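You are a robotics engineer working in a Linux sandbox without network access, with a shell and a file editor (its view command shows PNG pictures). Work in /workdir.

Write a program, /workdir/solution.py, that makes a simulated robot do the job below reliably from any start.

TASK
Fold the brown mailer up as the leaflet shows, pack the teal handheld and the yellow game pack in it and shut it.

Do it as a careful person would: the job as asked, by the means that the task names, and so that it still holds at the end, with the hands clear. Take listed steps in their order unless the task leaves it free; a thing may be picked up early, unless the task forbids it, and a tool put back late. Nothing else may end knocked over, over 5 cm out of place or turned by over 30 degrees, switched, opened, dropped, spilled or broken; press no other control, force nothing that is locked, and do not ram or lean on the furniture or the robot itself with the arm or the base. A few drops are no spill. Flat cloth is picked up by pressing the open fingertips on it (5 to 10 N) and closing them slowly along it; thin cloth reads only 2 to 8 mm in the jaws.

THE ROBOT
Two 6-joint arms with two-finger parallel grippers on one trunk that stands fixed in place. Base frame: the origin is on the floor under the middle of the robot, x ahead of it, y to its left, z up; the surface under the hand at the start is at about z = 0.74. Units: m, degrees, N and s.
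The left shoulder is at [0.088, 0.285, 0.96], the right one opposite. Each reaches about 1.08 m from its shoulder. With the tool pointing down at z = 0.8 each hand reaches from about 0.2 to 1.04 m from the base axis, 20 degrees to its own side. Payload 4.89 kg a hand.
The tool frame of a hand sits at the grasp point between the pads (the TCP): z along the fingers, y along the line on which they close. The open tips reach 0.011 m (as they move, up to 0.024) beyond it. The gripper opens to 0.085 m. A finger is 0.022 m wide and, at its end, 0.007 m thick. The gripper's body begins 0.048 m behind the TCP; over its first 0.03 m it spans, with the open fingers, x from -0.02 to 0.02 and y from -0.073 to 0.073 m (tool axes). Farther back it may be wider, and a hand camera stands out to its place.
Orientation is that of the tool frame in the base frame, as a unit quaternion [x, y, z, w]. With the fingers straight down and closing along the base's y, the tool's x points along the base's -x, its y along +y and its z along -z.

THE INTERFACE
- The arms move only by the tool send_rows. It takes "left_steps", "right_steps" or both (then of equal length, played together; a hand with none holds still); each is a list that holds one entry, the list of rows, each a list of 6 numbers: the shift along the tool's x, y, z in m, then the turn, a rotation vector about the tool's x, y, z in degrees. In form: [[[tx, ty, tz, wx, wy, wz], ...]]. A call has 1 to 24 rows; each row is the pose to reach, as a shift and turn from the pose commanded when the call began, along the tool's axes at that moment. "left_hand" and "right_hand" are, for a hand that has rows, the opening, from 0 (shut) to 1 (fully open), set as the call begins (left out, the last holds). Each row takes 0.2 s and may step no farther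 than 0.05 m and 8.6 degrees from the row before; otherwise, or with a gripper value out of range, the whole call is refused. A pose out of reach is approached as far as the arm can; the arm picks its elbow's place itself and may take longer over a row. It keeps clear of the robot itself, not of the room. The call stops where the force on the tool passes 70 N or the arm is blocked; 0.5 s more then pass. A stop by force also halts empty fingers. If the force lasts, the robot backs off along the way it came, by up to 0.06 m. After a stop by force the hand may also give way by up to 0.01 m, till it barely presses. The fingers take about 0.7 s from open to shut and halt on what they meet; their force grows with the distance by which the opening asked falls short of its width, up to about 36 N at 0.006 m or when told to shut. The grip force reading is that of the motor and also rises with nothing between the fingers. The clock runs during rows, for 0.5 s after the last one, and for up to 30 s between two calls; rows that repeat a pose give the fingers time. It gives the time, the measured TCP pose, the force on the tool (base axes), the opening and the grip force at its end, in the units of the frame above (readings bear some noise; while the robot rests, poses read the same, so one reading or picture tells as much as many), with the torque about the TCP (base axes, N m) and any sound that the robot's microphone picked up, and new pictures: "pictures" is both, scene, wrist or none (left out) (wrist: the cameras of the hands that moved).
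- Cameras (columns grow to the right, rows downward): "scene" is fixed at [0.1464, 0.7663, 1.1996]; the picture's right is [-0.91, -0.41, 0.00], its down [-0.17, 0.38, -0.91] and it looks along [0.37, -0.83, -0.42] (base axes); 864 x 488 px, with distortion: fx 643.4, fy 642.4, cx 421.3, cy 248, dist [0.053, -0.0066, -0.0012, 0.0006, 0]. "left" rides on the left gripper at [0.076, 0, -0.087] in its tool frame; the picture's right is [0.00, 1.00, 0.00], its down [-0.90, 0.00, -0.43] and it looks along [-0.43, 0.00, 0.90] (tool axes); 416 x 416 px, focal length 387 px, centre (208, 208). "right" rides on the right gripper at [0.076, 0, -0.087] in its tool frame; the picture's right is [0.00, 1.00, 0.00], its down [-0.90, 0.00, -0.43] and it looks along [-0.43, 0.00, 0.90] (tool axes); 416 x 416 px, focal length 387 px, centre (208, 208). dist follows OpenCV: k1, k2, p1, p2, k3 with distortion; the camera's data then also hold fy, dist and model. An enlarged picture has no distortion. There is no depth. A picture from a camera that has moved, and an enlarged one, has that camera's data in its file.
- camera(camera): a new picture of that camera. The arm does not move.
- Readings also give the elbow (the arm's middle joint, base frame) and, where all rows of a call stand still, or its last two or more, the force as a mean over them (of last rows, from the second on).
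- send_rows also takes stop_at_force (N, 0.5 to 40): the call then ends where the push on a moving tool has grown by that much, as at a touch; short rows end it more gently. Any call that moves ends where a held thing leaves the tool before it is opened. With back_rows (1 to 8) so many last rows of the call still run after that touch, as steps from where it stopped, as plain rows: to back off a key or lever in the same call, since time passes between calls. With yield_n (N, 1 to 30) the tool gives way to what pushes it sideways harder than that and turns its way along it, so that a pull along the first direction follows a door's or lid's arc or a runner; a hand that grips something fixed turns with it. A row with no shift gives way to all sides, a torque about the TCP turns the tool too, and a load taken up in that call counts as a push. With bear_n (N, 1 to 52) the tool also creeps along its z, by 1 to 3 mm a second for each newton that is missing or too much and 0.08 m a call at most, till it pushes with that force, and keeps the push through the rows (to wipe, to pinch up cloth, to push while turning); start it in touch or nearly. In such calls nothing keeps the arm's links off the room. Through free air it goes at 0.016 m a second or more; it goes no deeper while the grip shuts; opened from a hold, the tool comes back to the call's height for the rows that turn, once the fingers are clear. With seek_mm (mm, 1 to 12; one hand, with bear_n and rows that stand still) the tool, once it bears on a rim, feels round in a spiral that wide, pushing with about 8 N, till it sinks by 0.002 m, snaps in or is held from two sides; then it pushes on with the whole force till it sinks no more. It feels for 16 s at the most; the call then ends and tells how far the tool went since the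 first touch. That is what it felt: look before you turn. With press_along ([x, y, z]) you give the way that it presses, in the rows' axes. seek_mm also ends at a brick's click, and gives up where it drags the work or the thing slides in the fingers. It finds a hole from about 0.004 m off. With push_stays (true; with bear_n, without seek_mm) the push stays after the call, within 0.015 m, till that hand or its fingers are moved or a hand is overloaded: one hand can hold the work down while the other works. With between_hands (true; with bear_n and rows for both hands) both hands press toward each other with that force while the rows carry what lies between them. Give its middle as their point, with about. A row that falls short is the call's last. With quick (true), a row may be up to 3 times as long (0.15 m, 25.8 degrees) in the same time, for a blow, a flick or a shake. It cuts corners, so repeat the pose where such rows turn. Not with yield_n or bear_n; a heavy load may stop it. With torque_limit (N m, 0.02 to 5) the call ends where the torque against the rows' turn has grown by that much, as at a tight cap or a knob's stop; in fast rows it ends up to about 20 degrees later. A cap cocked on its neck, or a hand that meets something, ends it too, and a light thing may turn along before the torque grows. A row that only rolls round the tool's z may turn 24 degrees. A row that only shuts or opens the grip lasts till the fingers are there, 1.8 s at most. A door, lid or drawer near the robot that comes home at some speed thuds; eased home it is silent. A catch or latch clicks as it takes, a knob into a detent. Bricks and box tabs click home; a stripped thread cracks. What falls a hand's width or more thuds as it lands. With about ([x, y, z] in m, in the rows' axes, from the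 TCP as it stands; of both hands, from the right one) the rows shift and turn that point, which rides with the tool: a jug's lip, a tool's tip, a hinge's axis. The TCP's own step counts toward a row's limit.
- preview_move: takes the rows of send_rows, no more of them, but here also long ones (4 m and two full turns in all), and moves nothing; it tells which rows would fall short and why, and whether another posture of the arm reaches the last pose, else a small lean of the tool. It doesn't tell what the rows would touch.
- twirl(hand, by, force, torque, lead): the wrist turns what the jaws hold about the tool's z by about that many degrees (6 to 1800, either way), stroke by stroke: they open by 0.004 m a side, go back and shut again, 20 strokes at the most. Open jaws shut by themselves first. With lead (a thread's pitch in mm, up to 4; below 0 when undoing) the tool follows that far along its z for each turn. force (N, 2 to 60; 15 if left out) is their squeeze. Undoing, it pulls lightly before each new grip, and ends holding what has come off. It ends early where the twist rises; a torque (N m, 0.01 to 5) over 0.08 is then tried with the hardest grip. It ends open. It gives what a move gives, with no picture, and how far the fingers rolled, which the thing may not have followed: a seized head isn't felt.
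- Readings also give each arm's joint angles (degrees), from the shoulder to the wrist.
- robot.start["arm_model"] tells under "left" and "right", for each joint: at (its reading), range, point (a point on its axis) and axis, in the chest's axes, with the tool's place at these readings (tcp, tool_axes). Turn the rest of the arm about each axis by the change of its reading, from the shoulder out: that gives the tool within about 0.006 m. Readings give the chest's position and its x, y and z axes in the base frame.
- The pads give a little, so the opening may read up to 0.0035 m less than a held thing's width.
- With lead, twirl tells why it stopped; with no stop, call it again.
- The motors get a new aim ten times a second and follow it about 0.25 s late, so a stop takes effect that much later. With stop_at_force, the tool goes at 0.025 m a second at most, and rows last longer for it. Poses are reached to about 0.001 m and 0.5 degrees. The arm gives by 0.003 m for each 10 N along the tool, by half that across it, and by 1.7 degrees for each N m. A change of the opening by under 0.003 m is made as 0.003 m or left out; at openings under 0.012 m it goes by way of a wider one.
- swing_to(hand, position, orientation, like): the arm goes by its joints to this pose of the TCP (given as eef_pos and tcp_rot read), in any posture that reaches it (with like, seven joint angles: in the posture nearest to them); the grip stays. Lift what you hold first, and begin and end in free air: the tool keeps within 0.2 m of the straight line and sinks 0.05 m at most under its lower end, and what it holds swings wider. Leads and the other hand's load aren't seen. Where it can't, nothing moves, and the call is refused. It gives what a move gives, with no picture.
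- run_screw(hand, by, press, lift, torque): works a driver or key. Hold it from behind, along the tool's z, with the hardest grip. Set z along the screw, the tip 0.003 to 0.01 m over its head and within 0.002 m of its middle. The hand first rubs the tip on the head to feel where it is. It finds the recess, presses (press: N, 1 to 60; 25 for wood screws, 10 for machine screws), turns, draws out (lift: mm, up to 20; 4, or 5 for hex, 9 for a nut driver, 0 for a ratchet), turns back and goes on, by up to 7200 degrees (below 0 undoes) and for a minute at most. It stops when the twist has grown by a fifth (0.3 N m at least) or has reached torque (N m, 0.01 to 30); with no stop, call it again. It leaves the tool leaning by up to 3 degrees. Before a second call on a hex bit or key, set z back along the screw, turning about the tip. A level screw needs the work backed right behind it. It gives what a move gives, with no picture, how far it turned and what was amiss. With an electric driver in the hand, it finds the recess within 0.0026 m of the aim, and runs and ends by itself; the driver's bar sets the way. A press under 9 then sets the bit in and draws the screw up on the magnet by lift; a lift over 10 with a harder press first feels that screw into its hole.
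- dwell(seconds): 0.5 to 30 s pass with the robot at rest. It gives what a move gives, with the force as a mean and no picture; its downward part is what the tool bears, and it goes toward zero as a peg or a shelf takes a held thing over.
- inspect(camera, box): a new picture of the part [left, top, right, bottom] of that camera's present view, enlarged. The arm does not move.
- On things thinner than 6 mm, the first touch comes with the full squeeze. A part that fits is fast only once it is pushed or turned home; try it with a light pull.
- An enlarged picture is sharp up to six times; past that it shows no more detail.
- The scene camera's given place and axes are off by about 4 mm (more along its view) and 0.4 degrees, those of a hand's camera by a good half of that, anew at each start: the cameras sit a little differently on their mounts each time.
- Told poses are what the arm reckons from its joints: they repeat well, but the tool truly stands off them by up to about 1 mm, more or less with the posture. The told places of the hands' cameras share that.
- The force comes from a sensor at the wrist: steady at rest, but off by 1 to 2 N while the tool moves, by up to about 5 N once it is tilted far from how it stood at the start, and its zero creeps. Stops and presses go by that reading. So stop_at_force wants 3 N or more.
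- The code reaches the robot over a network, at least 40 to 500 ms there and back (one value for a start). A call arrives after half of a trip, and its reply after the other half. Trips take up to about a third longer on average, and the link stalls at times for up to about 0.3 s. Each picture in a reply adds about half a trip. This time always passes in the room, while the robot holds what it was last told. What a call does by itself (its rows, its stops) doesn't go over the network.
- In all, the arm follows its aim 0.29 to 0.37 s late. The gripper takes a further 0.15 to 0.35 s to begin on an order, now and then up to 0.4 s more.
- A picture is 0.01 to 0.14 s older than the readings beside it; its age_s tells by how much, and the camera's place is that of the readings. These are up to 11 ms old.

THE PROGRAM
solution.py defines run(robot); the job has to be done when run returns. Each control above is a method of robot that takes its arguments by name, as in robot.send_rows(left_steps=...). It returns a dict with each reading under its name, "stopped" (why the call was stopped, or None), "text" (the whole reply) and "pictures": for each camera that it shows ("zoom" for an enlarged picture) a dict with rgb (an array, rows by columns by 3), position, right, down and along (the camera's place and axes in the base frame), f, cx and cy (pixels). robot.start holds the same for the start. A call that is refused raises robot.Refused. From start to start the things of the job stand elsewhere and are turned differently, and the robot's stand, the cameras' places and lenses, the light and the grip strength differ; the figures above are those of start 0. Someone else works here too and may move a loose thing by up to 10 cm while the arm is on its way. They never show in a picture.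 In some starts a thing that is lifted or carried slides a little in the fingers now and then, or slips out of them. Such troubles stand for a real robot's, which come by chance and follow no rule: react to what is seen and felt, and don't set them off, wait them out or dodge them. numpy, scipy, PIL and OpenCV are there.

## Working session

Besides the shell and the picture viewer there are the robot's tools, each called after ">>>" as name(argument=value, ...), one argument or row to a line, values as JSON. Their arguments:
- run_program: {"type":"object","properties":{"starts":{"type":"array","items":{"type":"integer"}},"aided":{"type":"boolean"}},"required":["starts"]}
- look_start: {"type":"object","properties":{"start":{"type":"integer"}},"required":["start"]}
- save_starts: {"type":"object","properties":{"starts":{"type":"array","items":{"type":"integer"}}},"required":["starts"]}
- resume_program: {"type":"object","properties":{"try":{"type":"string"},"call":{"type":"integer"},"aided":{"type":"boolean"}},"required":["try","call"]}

Start 0 reads:
t: 0.0
left_eef_pos: [0.5349, 0.3815, 1.0623]
left_tcp_rot: [-0.001, 1.0, 0.0, 0.0]
left_ft_force: [0.0, 0.0, 0.0]
left_wrist_torque: [0.0, 0.0, 0.0]
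left_finger_gap: 0.0853
left_grip_force: 0.0
left_joint angles: [-11.7, -3.5, 0.0, 105.3, 101.7, 90.0, -11.7]
left_elbow: [0.0359, 0.4082, 1.3841]
right_eef_pos: [0.5471, -0.1207, 1.0228]
right_tcp_rot: [0.0, 1.0, 0.0, 0.0]
right_ft_force: [0.0, 0.0, 0.0]
right_wrist_torque: [0.0, 0.0, 0.0]
right_finger_gap: 0.0853
right_grip_force: 0.0
right_joint angles: [18.0, 10.9, 0.0, 95.8, 106.6, 90.0, 18.0]
right_elbow: [0.134, -0.3889, 1.3769]
chest position: [0.0, 0.0001, 0.96]
chest axes: [[1.0, 0.0, 0.0], [0.0, 1.0, 0.0], [0.0, 0.0, 1.0]]
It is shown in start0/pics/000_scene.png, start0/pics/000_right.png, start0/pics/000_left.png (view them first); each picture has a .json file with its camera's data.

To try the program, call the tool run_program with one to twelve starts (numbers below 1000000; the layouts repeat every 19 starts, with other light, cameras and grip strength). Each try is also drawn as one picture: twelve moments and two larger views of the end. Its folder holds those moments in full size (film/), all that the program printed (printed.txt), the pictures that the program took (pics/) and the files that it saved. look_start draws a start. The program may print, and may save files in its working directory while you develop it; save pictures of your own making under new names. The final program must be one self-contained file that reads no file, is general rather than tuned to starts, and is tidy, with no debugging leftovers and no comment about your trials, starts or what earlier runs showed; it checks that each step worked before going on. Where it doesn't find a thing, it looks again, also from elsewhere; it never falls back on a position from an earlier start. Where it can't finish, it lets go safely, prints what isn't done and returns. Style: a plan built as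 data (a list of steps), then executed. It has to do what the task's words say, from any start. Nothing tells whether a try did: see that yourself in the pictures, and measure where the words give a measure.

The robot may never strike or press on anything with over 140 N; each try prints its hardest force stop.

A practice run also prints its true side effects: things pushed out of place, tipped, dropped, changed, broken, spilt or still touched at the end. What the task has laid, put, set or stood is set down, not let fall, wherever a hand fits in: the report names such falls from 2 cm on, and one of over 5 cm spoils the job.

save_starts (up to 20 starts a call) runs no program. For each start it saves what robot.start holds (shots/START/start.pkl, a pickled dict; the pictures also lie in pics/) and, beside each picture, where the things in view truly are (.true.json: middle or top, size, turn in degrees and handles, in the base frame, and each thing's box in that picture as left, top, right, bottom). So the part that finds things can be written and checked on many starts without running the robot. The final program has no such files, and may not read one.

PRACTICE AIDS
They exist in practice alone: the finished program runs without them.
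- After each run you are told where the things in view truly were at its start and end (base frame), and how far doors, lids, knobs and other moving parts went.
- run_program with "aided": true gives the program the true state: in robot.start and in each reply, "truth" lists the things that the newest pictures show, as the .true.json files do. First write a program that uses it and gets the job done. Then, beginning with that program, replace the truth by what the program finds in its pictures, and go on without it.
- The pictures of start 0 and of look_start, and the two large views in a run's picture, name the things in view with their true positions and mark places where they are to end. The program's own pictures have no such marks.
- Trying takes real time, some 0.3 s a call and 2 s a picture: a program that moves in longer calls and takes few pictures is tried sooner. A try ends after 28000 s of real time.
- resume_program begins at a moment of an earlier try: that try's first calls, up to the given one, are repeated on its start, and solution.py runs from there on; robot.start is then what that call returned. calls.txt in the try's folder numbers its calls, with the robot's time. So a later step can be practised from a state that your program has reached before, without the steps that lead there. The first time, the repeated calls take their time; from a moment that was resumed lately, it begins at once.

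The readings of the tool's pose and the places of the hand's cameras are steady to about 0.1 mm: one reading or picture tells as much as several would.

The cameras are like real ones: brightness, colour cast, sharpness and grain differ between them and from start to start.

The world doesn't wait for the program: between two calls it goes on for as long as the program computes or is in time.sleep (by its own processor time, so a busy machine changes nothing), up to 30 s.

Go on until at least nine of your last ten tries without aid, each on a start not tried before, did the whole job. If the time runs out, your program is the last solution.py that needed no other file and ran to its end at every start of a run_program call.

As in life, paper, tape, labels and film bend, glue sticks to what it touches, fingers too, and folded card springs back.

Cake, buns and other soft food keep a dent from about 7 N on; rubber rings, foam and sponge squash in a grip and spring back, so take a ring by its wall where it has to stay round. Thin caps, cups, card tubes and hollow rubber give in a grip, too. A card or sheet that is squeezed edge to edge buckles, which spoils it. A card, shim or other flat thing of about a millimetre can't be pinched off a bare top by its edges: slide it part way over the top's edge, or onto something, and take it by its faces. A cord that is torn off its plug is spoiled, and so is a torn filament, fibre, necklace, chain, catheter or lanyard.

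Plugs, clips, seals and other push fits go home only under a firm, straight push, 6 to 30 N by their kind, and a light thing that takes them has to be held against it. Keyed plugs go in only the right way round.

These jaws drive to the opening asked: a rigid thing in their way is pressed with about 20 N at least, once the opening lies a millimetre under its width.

```bash
cd /workdir; ls -laR . | head -50; cat start0/pics/*.json
```

```text
.:
total 16
drwxr-xr-x  4 agent agent 4096 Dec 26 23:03 .
drwxr-xr-x 22 root  root  4096 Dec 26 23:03 ..
drwxr-xr-x  2 agent agent 4096 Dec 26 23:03 pics
drwxr-xr-x  3 agent agent 4096 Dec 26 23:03 start0

./pics:
total 8
drwxr-xr-x 2 agent agent 4096 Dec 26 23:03 .
drwxr-xr-x 4 agent agent 4096 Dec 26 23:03 ..

./start0:
total 12
drwxr-xr-x 3 agent agent 4096 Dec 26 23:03 .
drwxr-xr-x 4 agent agent 4096 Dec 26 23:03 ..
drwxr-xr-x 2 agent agent 4096 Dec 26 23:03 pics

./start0/pics:
total 1140
drwxr-xr-x 2 agent agent   4096 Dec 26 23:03 .
drwxr-xr-x 3 agent agent   4096 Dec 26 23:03 ..
-rw-r--r-- 1 agent agent    195 Jan  1  1970 000_left.json
-rw-r--r-- 1 agent agent 214645 Jan  1  1970 000_left.png
-rw-r--r-- 1 agent agent    193 Jan  1  1970 000_right.json
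-rw-r--r-- 1 agent agent 249577 Jan  1  1970 000_right.png
-rw-r--r-- 1 agent agent    276 Jan  1  1970 000_scene.json
-rw-r--r-- 1 agent agent 677291 Jan  1  1970 000_scene.png
{"position": [0.4599, 0.381, 1.1498], "right": [-0.0001, 1.0, -0.0012], "down": [0.9035, 0.0006, 0.4286], "along": [0.4286, -0.001, -0.9035], "f": 386.8, "cx": 208.0, "cy": 208.0, "age_s": 0.044}{"position": [0.4721, -0.1206, 1.1101], "right": [0.0005, 1.0, -0.001], "down": [0.9034, 0.0, 0.4286], "along": [0.4286, -0.0011, -0.9034], "f": 386.8, "cx": 208.0, "cy": 208.0, "age_s": 0.046}{"position": [0.1464, 0.7663, 1.1996], "right": [-0.9142, -0.4053, 0.0], "down": [-0.1691, 0.3814, -0.9088], "along": [0.3683, -0.8308, -0.4172], "f": 643.4, "cx": 421.3, "cy": 248.0, "fy": 642.4, "dist": [0.053, -0.0066, -0.0012, 0.0006, 0], "model": "radial", "age_s": 0.02}
```

View /workdir/start0/pics/000_scene.png

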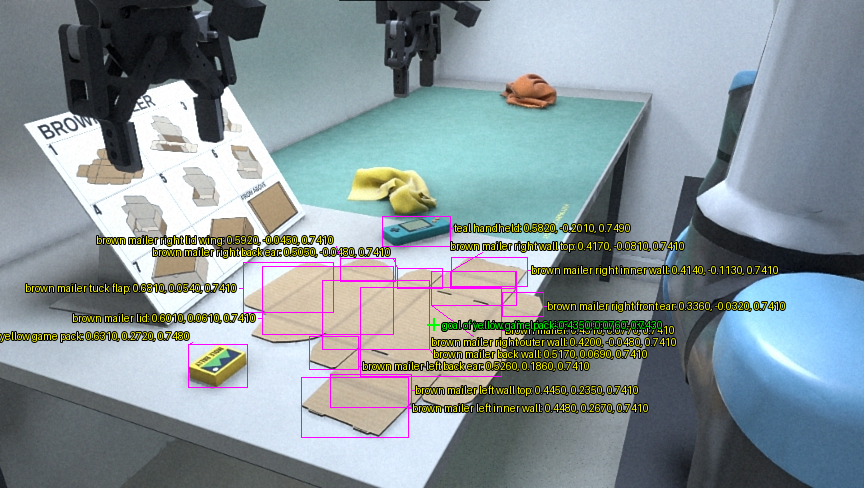

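View /workdir/start0/pics/000_right.png

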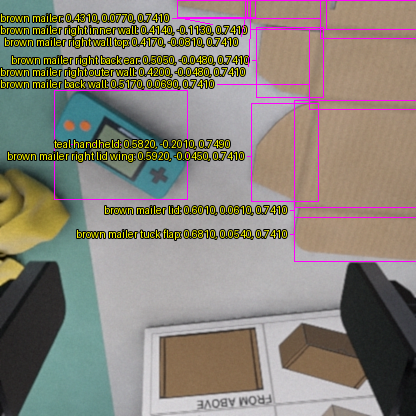

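View /workdir/start0/pics/000_left.png

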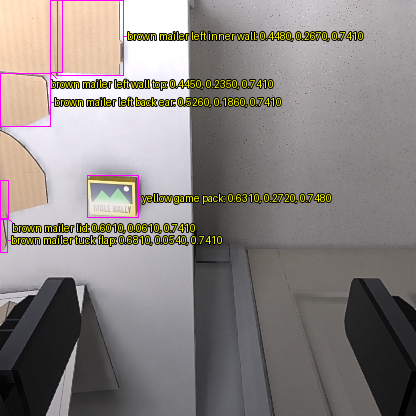

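>>> save_starts(
  starts=[0,1,2,3,4,5,6,7,8,9,10,11,12,13,14,15,16,17,18],
)

```text
shots/0: start.pkl, pics/000_scene.true.json, pics/000_right.true.json, pics/000_left.true.json
shots/1: start.pkl, pics/000_scene.true.json, pics/000_right.true.json, pics/000_left.true.json
shots/2: start.pkl, pics/000_scene.true.json, pics/000_right.true.json, pics/000_left.true.json
shots/3: start.pkl, pics/000_scene.true.json, pics/000_right.true.json, pics/000_left.true.json
shots/4: start.pkl, pics/000_scene.true.json, pics/000_right.true.json, pics/000_left.true.json
shots/5: start.pkl, pics/000_scene.true.json, pics/000_right.true.json, pics/000_left.true.json
shots/6: start.pkl, pics/000_scene.true.json, pics/000_right.true.json, pics/000_left.true.json
shots/7: start.pkl, pics/000_scene.true.json, pics/000_right.true.json, pics/000_left.true.json
shots/8: start.pkl, pics/000_scene.true.json, pics/000_right.true.json, pics/000_left.true.json
shots/9: start.pkl, pics/000_scene.true.json, pics/000_right.true.json, pics/000_left.true.json
shots/10: start.pkl, pics/000_scene.true.json, pics/000_right.true.json, pics/000_left.true.json
shots/11: start.pkl, pics/000_scene.true.json, pics/000_right.true.json, pics/000_left.true.json
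shots/12: start.pkl, pics/000_scene.true.json, pics/000_right.true.json, pics/000_left.true.json
shots/13: start.pkl, pics/000_scene.true.json, pics/000_right.true.json, pics/000_left.true.json
shots/14: start.pkl, pics/000_scene.true.json, pics/000_right.true.json, pics/000_left.true.json
shots/15: start.pkl, pics/000_scene.true.json, pics/000_right.true.json, pics/000_left.true.json
shots/16: start.pkl, pics/000_scene.true.json, pics/000_right.true.json, pics/000_left.true.json
shots/17: start.pkl, pics/000_scene.true.json, pics/000_right.true.json, pics/000_left.true.json
shots/18: start.pkl, pics/000_scene.true.json, pics/000_right.true.json, pics/000_left.true.json
```

```bash
cd /workdir; ls -R shots | head -30; nproc; free -g; python3 -c "import cv2, scipy, numpy; print(cv2.__version__, scipy.__version__, numpy.__version__)"; pip list 2>/dev/null
```

```text
shots:
0
1
10
11
12
13
14
15
16
17
18
2
3
4
5
6
7
8
9

shots/0:
pics
start.pkl

shots/0/pics:
000_left.json
000_left.png
000_left.true.json
000_right.json
2
               total        used        free      shared  buff/cache   available
Mem:               3           0           3           0           0           3
Swap:              0           0           0
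4.12.0 1.16.1 2.3.5
```

```bash
cd /workdir; python3 -c "
import json,pickle
d=json.load(open('shots/0/pics/000_scene.true.json'))
print(type(d))
for x in (d if isinstance(d,list) else d.items()): print(x)
s=pickle.load(open('shots/0/start.pkl','rb'))
for k,v in s.items():
    if k!='pictures': print(k,':',v)
print({k:list(v) for k,v in s['pictures'].items()})
"; python3 -V; python3 -c "help('modules')" 2>/dev/null | tail -80
```

```text
<class 'dict'>
('time_s', 0.0)
('things', [{'name': 'brown mailer', 'centre': [0.431, 0.077, 0.741], 'size': [0.191, 0.113, 0.003], 'yaw': -95.0, 'tilt': 0, 'foot_top_z': [0.74, 0.743], 'box': [360, 287, 501, 376]}, {'name': 'teal handheld', 'centre': [0.582, -0.201, 0.749], 'size': [0.12, 0.052, 0.018], 'yaw': -124.0, 'tilt': 0, 'foot_top_z': [0.74, 0.758], 'box': [382, 216, 450, 246]}, {'name': 'brown mailer inside', 'top': [0.435, 0.076, 0.743], 'size': [0.147, 0.086], 'yaw': -95.0}, {'name': 'yellow game pack', 'centre': [0.631, 0.272, 0.748], 'size': [0.052, 0.042, 0.017], 'yaw': 87.0, 'tilt': 0, 'foot_top_z': [0.74, 0.757], 'box': [188, 344, 247, 387]}, {'name': 'brown mailer right back ear', 'centre': [0.505, -0.048, 0.741], 'handles': [[0.499, -0.067, 0.741]], 'moves': 'turns', 'axis': [-1.0, 0.09, 0.0], 'pivot': [0.509, -0.023, 0.741], 'now': 0.0, 'shut_open': [90.0, 0.0], 'box': [397, 268, 442, 288]}, {'name': 'brown mailer right lid wing', 'centre': [0.592, -0.045, 0.741], 'handles': [[0.602, -0.066, 0.741]], 'moves': 'turns', 'axis': [-1.0, 0.09, 0.0], 'pivot': [0.591, -0.023, 0.741], 'now': 0.0, 'shut_open': [90.0, 0.0], 'box': [340, 258, 395, 281]}, {'name': 'brown mailer right inner wall', 'centre': [0.414, -0.113, 0.741], 'handles': [[0.412, -0.134, 0.741]], 'moves': 'turns', 'axis': [-1.0, 0.09, 0.0], 'pivot': [0.416,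 -0.084, 0.741], 'now': 0.0, 'shut_open': [90.0, 0.0], 'box': [451, 257, 527, 286]}, {'name': 'brown mailer right wall top', 'centre': [0.417, -0.081, 0.741], 'moves': 'turns', 'axis': [-1.0, 0.09, 0.0], 'pivot': [0.417, -0.077, 0.741], 'now': 0.0, 'shut_open': [90.0, 0.0], 'box': [450, 271, 515, 288]}, {'name': 'brown mailer right outer wall', 'centre': [0.42, -0.048, 0.741], 'moves': 'turns', 'axis': [-1.0, 0.09, 0.0], 'pivot': [0.422, -0.019, 0.741], 'now': -0.0, 'shut_open': [90.0, 0.0], 'box': [431, 271, 516, 305]}, {'name': 'brown mailer lid', 'centre': [0.601, 0.061, 0.741], 'moves': 'turns', 'axis': [-0.09, -1.0, 0.0], 'pivot': [0.546, 0.066, 0.741], 'now': -0.0, 'shut_open': [90.0, 0.0], 'box': [262, 266, 393, 334]}, {'name': 'brown mailer back wall', 'centre': [0.517, 0.069, 0.741], 'moves': 'turns', 'axis': [-0.09, -1.0, 0.0], 'pivot': [0.487, 0.072, 0.741], 'now': -0.0, 'shut_open': [90.0, 0.0], 'box': [322, 280, 429, 349]}, {'name': 'brown mailer left inner wall', 'centre': [0.448, 0.267, 0.741], 'handles': [[0.45, 0.288, 0.741]], 'moves': 'turns', 'axis': [1.0, -0.09, 0.0], 'pivot': [0.446, 0.238, 0.741], 'now': 0.0, 'shut_open': [90.0, 0.0], 'box': [301, 377, 408, 437]}, {'name': 'brown mailer tuck flap', 'centre': [0.681, 0.054, 0.741], 'handles': [[0.699, 0.052, 0.741]], 'moves': 'turns', 'axis': [-0.09, -1.0, 0.0], 'pivot': [0.655, 0.056, 0.741], 'now': -0.0, 'shut_open': [90.0, 0.0], 'box': [243, 262, 333, 312]}, {'name': 'brown mailer right front ear', 'centre': [0.336, -0.032, 0.741], 'handles': [[0.338, -0.052, 0.741]], 'moves': 'turns', 'axis': [-1.0, 0.09, 0.0], 'pivot': [0.336, -0.007, 0.741], 'now': -0.0, 'shut_open': [90.0, 0.0], 'box': [502, 292, 543, 316]}, {'name': 'brown mailer left wall top', 'centre': [0.445, 0.235, 0.741], 'moves': 'turns',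 'axis': [1.0, -0.09, 0.0], 'pivot': [0.445, 0.231, 0.741], 'now': 0.0, 'shut_open': [90.0, 0.0], 'box': [330, 374, 411, 407]}, {'name': 'brown mailer left back ear', 'centre': [0.526, 0.186, 0.741], 'handles': [[0.524, 0.206, 0.741]], 'moves': 'turns', 'axis': [1.0, -0.09, 0.0], 'pivot': [0.526, 0.161, 0.741], 'now': 0.0, 'shut_open': [90.0, 0.0], 'box': [309, 336, 358, 369]}])
stopped : None
text : t: 0.0
left_eef_pos: [0.5349, 0.3815, 1.0623]
left_tcp_rot: [-0.001, 1.0, 0.0, 0.0]
left_ft_force: [0.0, 0.0, 0.0]
left_wrist_torque: [0.0, 0.0, 0.0]
left_finger_gap: 0.0853
left_grip_force: 0.0
left_joint angles: [-11.7, -3.5, 0.0, 105.3, 101.7, 90.0, -11.7]
left_elbow: [0.0359, 0.4082, 1.3841]
right_eef_pos: [0.5471, -0.1207, 1.0228]
right_tcp_rot: [0.0, 1.0, 0.0, 0.0]
right_ft_force: [0.0, 0.0, 0.0]
right_wrist_torque: [0.0, 0.0, 0.0]
right_finger_gap: 0.0853
right_grip_force: 0.0
right_joint angles: [18.0, 10.9, 0.0, 95.8, 106.6, 90.0, 18.0]
right_elbow: [0.134, -0.3889, 1.3769]
chest position: [0.0, 0.0001, 0.96]
chest axes: [[1.0, 0.0, 0.0], [0.0, 1.0, 0.0], [0.0, 0.0, 1.0]]
t : 0.0
left_eef_pos : [0.5349, 0.3815, 1.0623]
left_tcp_rot : [-0.001, 1.0, 0.0, 0.0]
left_ft_force : [0.0, 0.0, 0.0]
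left_wrist_torque : [0.0, 0.0, 0.0]
left_finger_gap : 0.0853
left_grip_force : 0.0
left_joint angles : [-11.7, -3.5, 0.0, 105.3, 101.7, 90.0, -11.7]
left_elbow : [0.0359, 0.4082, 1.3841]
right_eef_pos : [0.5471, -0.1207, 1.0228]
right_tcp_rot : [0.0, 1.0, 0.0, 0.0]
right_ft_force : [0.0, 0.0, 0.0]
right_wrist_torque : [0.0, 0.0, 0.0]
right_finger_gap : 0.0853
right_grip_force : 0.0
right_joint angles : [18.0, 10.9, 0.0, 95.8, 106.6, 90.0, 18.0]
right_elbow : [0.134, -0.3889, 1.3769]
chest position : [0.0, 0.0001, 0.96]
chest axes : [[1.0, 0.0, 0.0], [0.0, 1.0, 0.0], [0.0, 0.0, 1.0]]
arm_model : {'left': {'at': [-11.71, -3.55, 0.0, 105.32, 101.74, 89.98, -11.66], 'range': [[-170.0, 170.0], [-95.0, 112.0], [0.0, 0.0], [2.0, 164.0], [-66.0, 273.0], [-170.0, 170.0], [-175.0, 175.0]], 'point': [[0.06, 0.42, 0.0], [0.088, 0.2849, 0.0], [0.088, 0.2849, 0.0], [0.0357, 0.4078, 0.4242], [0.4115, 0.4857, 0.3442], [0.4372, 0.3613, 0.3442], [0.5351, 0.3816, 0.2442]], 'axis': [[0.0, 0.0, -1.0], [-0.203, 0.9792, 0.0], [0.0, 0.0, 0.0], [-0.203, 0.9792, 0.0], [0.203, -0.9792, 0.0], [0.9792, 0.203, -0.0005], [0.0004, 0.0004, 1.0]], 'slides': [False, False, False, False, False, False, False], 'tcp': [0.535, 0.3815, 0.1021], 'tool_axes': [[-1.0, -0.0009, 0.0004], [-0.0009, 1.0, -0.0004], [-0.0004, -0.0004, -1.0]]}, 'right': {'at': [18.01, 10.89, 0.0, 95.76, 106.65, 90.01, 17.99], 'range': [[-170.0, 170.0], [-95.0, 112.0], [0.0, 0.0], [2.0, 164.0], [-66.0, 273.0], [-170.0, 170.0], [-175.0, 175.0]], 'point': [[0.06, -0.42, 0.0], [0.0173, -0.2888, 0.0], [0.0173, -0.2888, 0.0], [0.1342, -0.3885, 0.4173], [0.4914, -0.2724, 0.305], [0.4521, -0.1516, 0.305], [0.5472, -0.1207, 0.205]], 'axis': [[0.0, 0.0, 1.0], [-0.3092, 0.951, 0.0], [0.0, 0.0, 0.0], [-0.3092, 0.951, 0.0], [0.3092, -0.951, 0.0], [-0.951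, -0.3092, 0.0002], [-0.0001, -0.0002, -1.0]], 'slides': [False, False, False, False, False, False, False], 'tcp': [0.5472, -0.1208, 0.0629], 'tool_axes': [[-1.0, -0.0003, 0.0001], [-0.0003, 1.0, -0.0002], [-0.0001, -0.0002, -1.0]]}}
{'scene': ['position', 'right', 'down', 'along', 'f', 'cx', 'cy', 'fy', 'dist', 'model', 'age_s', 'rgb'], 'right': ['position', 'right', 'down', 'along', 'f', 'cx', 'cy', 'age_s', 'rgb'], 'left': ['position', 'right', 'down', 'along', 'f', 'cx', 'cy', 'age_s', 'rgb']}
Python 3.13.15
__future__          _string             fileinput           resource
__hello__           _strptime           fnmatch             rlcompleter
__phello__          _struct             fractions           robot_link
_abc                _suggestions        fsspec              runpy
_aix_support        _symtable           ftplib              sched
_android_support    _sysconfig          functools           scipy
_apple_support      _sysconfigdata__linux_x86_64-linux-gnu gc                  secrets
_ast                _testbuffer         genericpath         select
_asyncio            _testcapi           getopt              selectors
_bisect             _testclinic         getpass             shelve
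_blake2             _testclinic_limited gettext             shlex
_bz2                _testexternalinspection glfw                shutil
_codecs             _testimportmultiple glob                signal
_codecs_cn          _testinternalcapi   graphlib            site
_codecs_hk          _testlimitedcapi    grp                 smtplib
_codecs_iso2022     _testmultiphase     gzip                socket
_codecs_jp          _testsinglephase    hashlib             socketserver
_codecs_kr          _thread             heapq               sqlite3
_codecs_tw          _threading_local    hmac                sre_compile
_collections        _tokenize           html                sre_constants
_collections_abc    _tracemalloc        http                sre_parse
_colorize           _typing             idlelib             ssl
_compat_pickle      _uuid               imaplib             stat
_compression        _warnings           importlib           statistics
_contextvars        _weakref            importlib_resources string
_csv                _weakrefset         inspect             stringprep
_ctypes             _xxtestfuzz         io                  struct
_ctypes_test        _zoneinfo           ipaddress           subprocess
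_curses             abc                 itertools           symtable
_curses_panel       absl                json                sys
_datetime           antigravity         keyword             sysconfig
_dbm                argparse            linecache           syslog
_decimal            array               locale              tabnanny
_elementtree        ast                 logging             tarfile
_functools          asyncio             lzma                tempfile
_gdbm               atexit              mailbox             termios
_hashlib            base64              marshal             test
_heapq              bdb                 math                textwrap
_imp                binascii            mimetypes           this
_interpchannels     bisect              mmap                threading
_interpqueues       builtins            modulefinder        time
_interpreters       bz2                 mujoco              timeit
_io                 cProfile            multiprocessing     tkinter
_ios_support        calendar            netrc               token
_json               cmath               ntpath              tokenize
_locale             cmd                 nturl2path          tomllib
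_lsprof             code                numbers             trace
_lzma               codecs              numpy               traceback
_markupbase         codeop              opcode              tracemalloc
_md5                collections         operator            tty
_multibytecodec     colorsys            optparse            turtle
_multiprocessing    compileall          os                  turtledemo
_opcode             concurrent          pathlib             types
_opcode_metadata    configparser        pdb                 typing
_operator           contextlib          pickle              typing_extensions
_osx_support        contextvars         pickletools         unicodedata
_pickle             copy                pkgutil             unittest
_posixshmem         copyreg             platform            urllib
_posixsubprocess    csv                 plistlib            uuid
_py_abc             ctypes              poplib              venv
_pydatetime         curses              posix               warnings
_pydecimal          cv2                 posixpath           wave
_pyio               dataclasses         pprint              weakref
_pylong             datetime            profile             webbrowser
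_pyrepl             dbm                 pstats              wsgiref
_queue              decimal             pty                 xml
_random             difflib             pwd                 xmlrpc
_sha1               dis                 py_compile          xxlimited
_sha2               doctest             pyclbr              xxlimited_35
_sha3               email               pydoc               xxsubtype
_signal             encodings           pydoc_data          zipapp
_sitebuiltins       ensurepip           pyexpat             zipfile
_socket             enum                queue               zipimport
_sqlite3            errno               quopri              zipp
_sre                etils               random              zlib
_ssl                faulthandler        re                  zoneinfo

Enter any module name to get more help.  Or, type "modules spam" to search
for modules whose name or summary contain the string "spam".
```

```bash
cd /workdir; mkdir -p tmp; python3 -c "
from PIL import Image
ims=[Image.open(f'shots/{i}/pics/000_scene.png') for i in range(19)]
for k,rng in enumerate([range(0,6),range(6,12),range(12,19)]):
    W=Image.new('RGB',(864*2,488*((len(rng)+1)//2)))
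    for j,i in enumerate(rng): W.paste(ims[i],((j%2)*864,(j//2)*488))
    W.save(f'tmp/m{k}.png')
"
```

```text
(no output)
```

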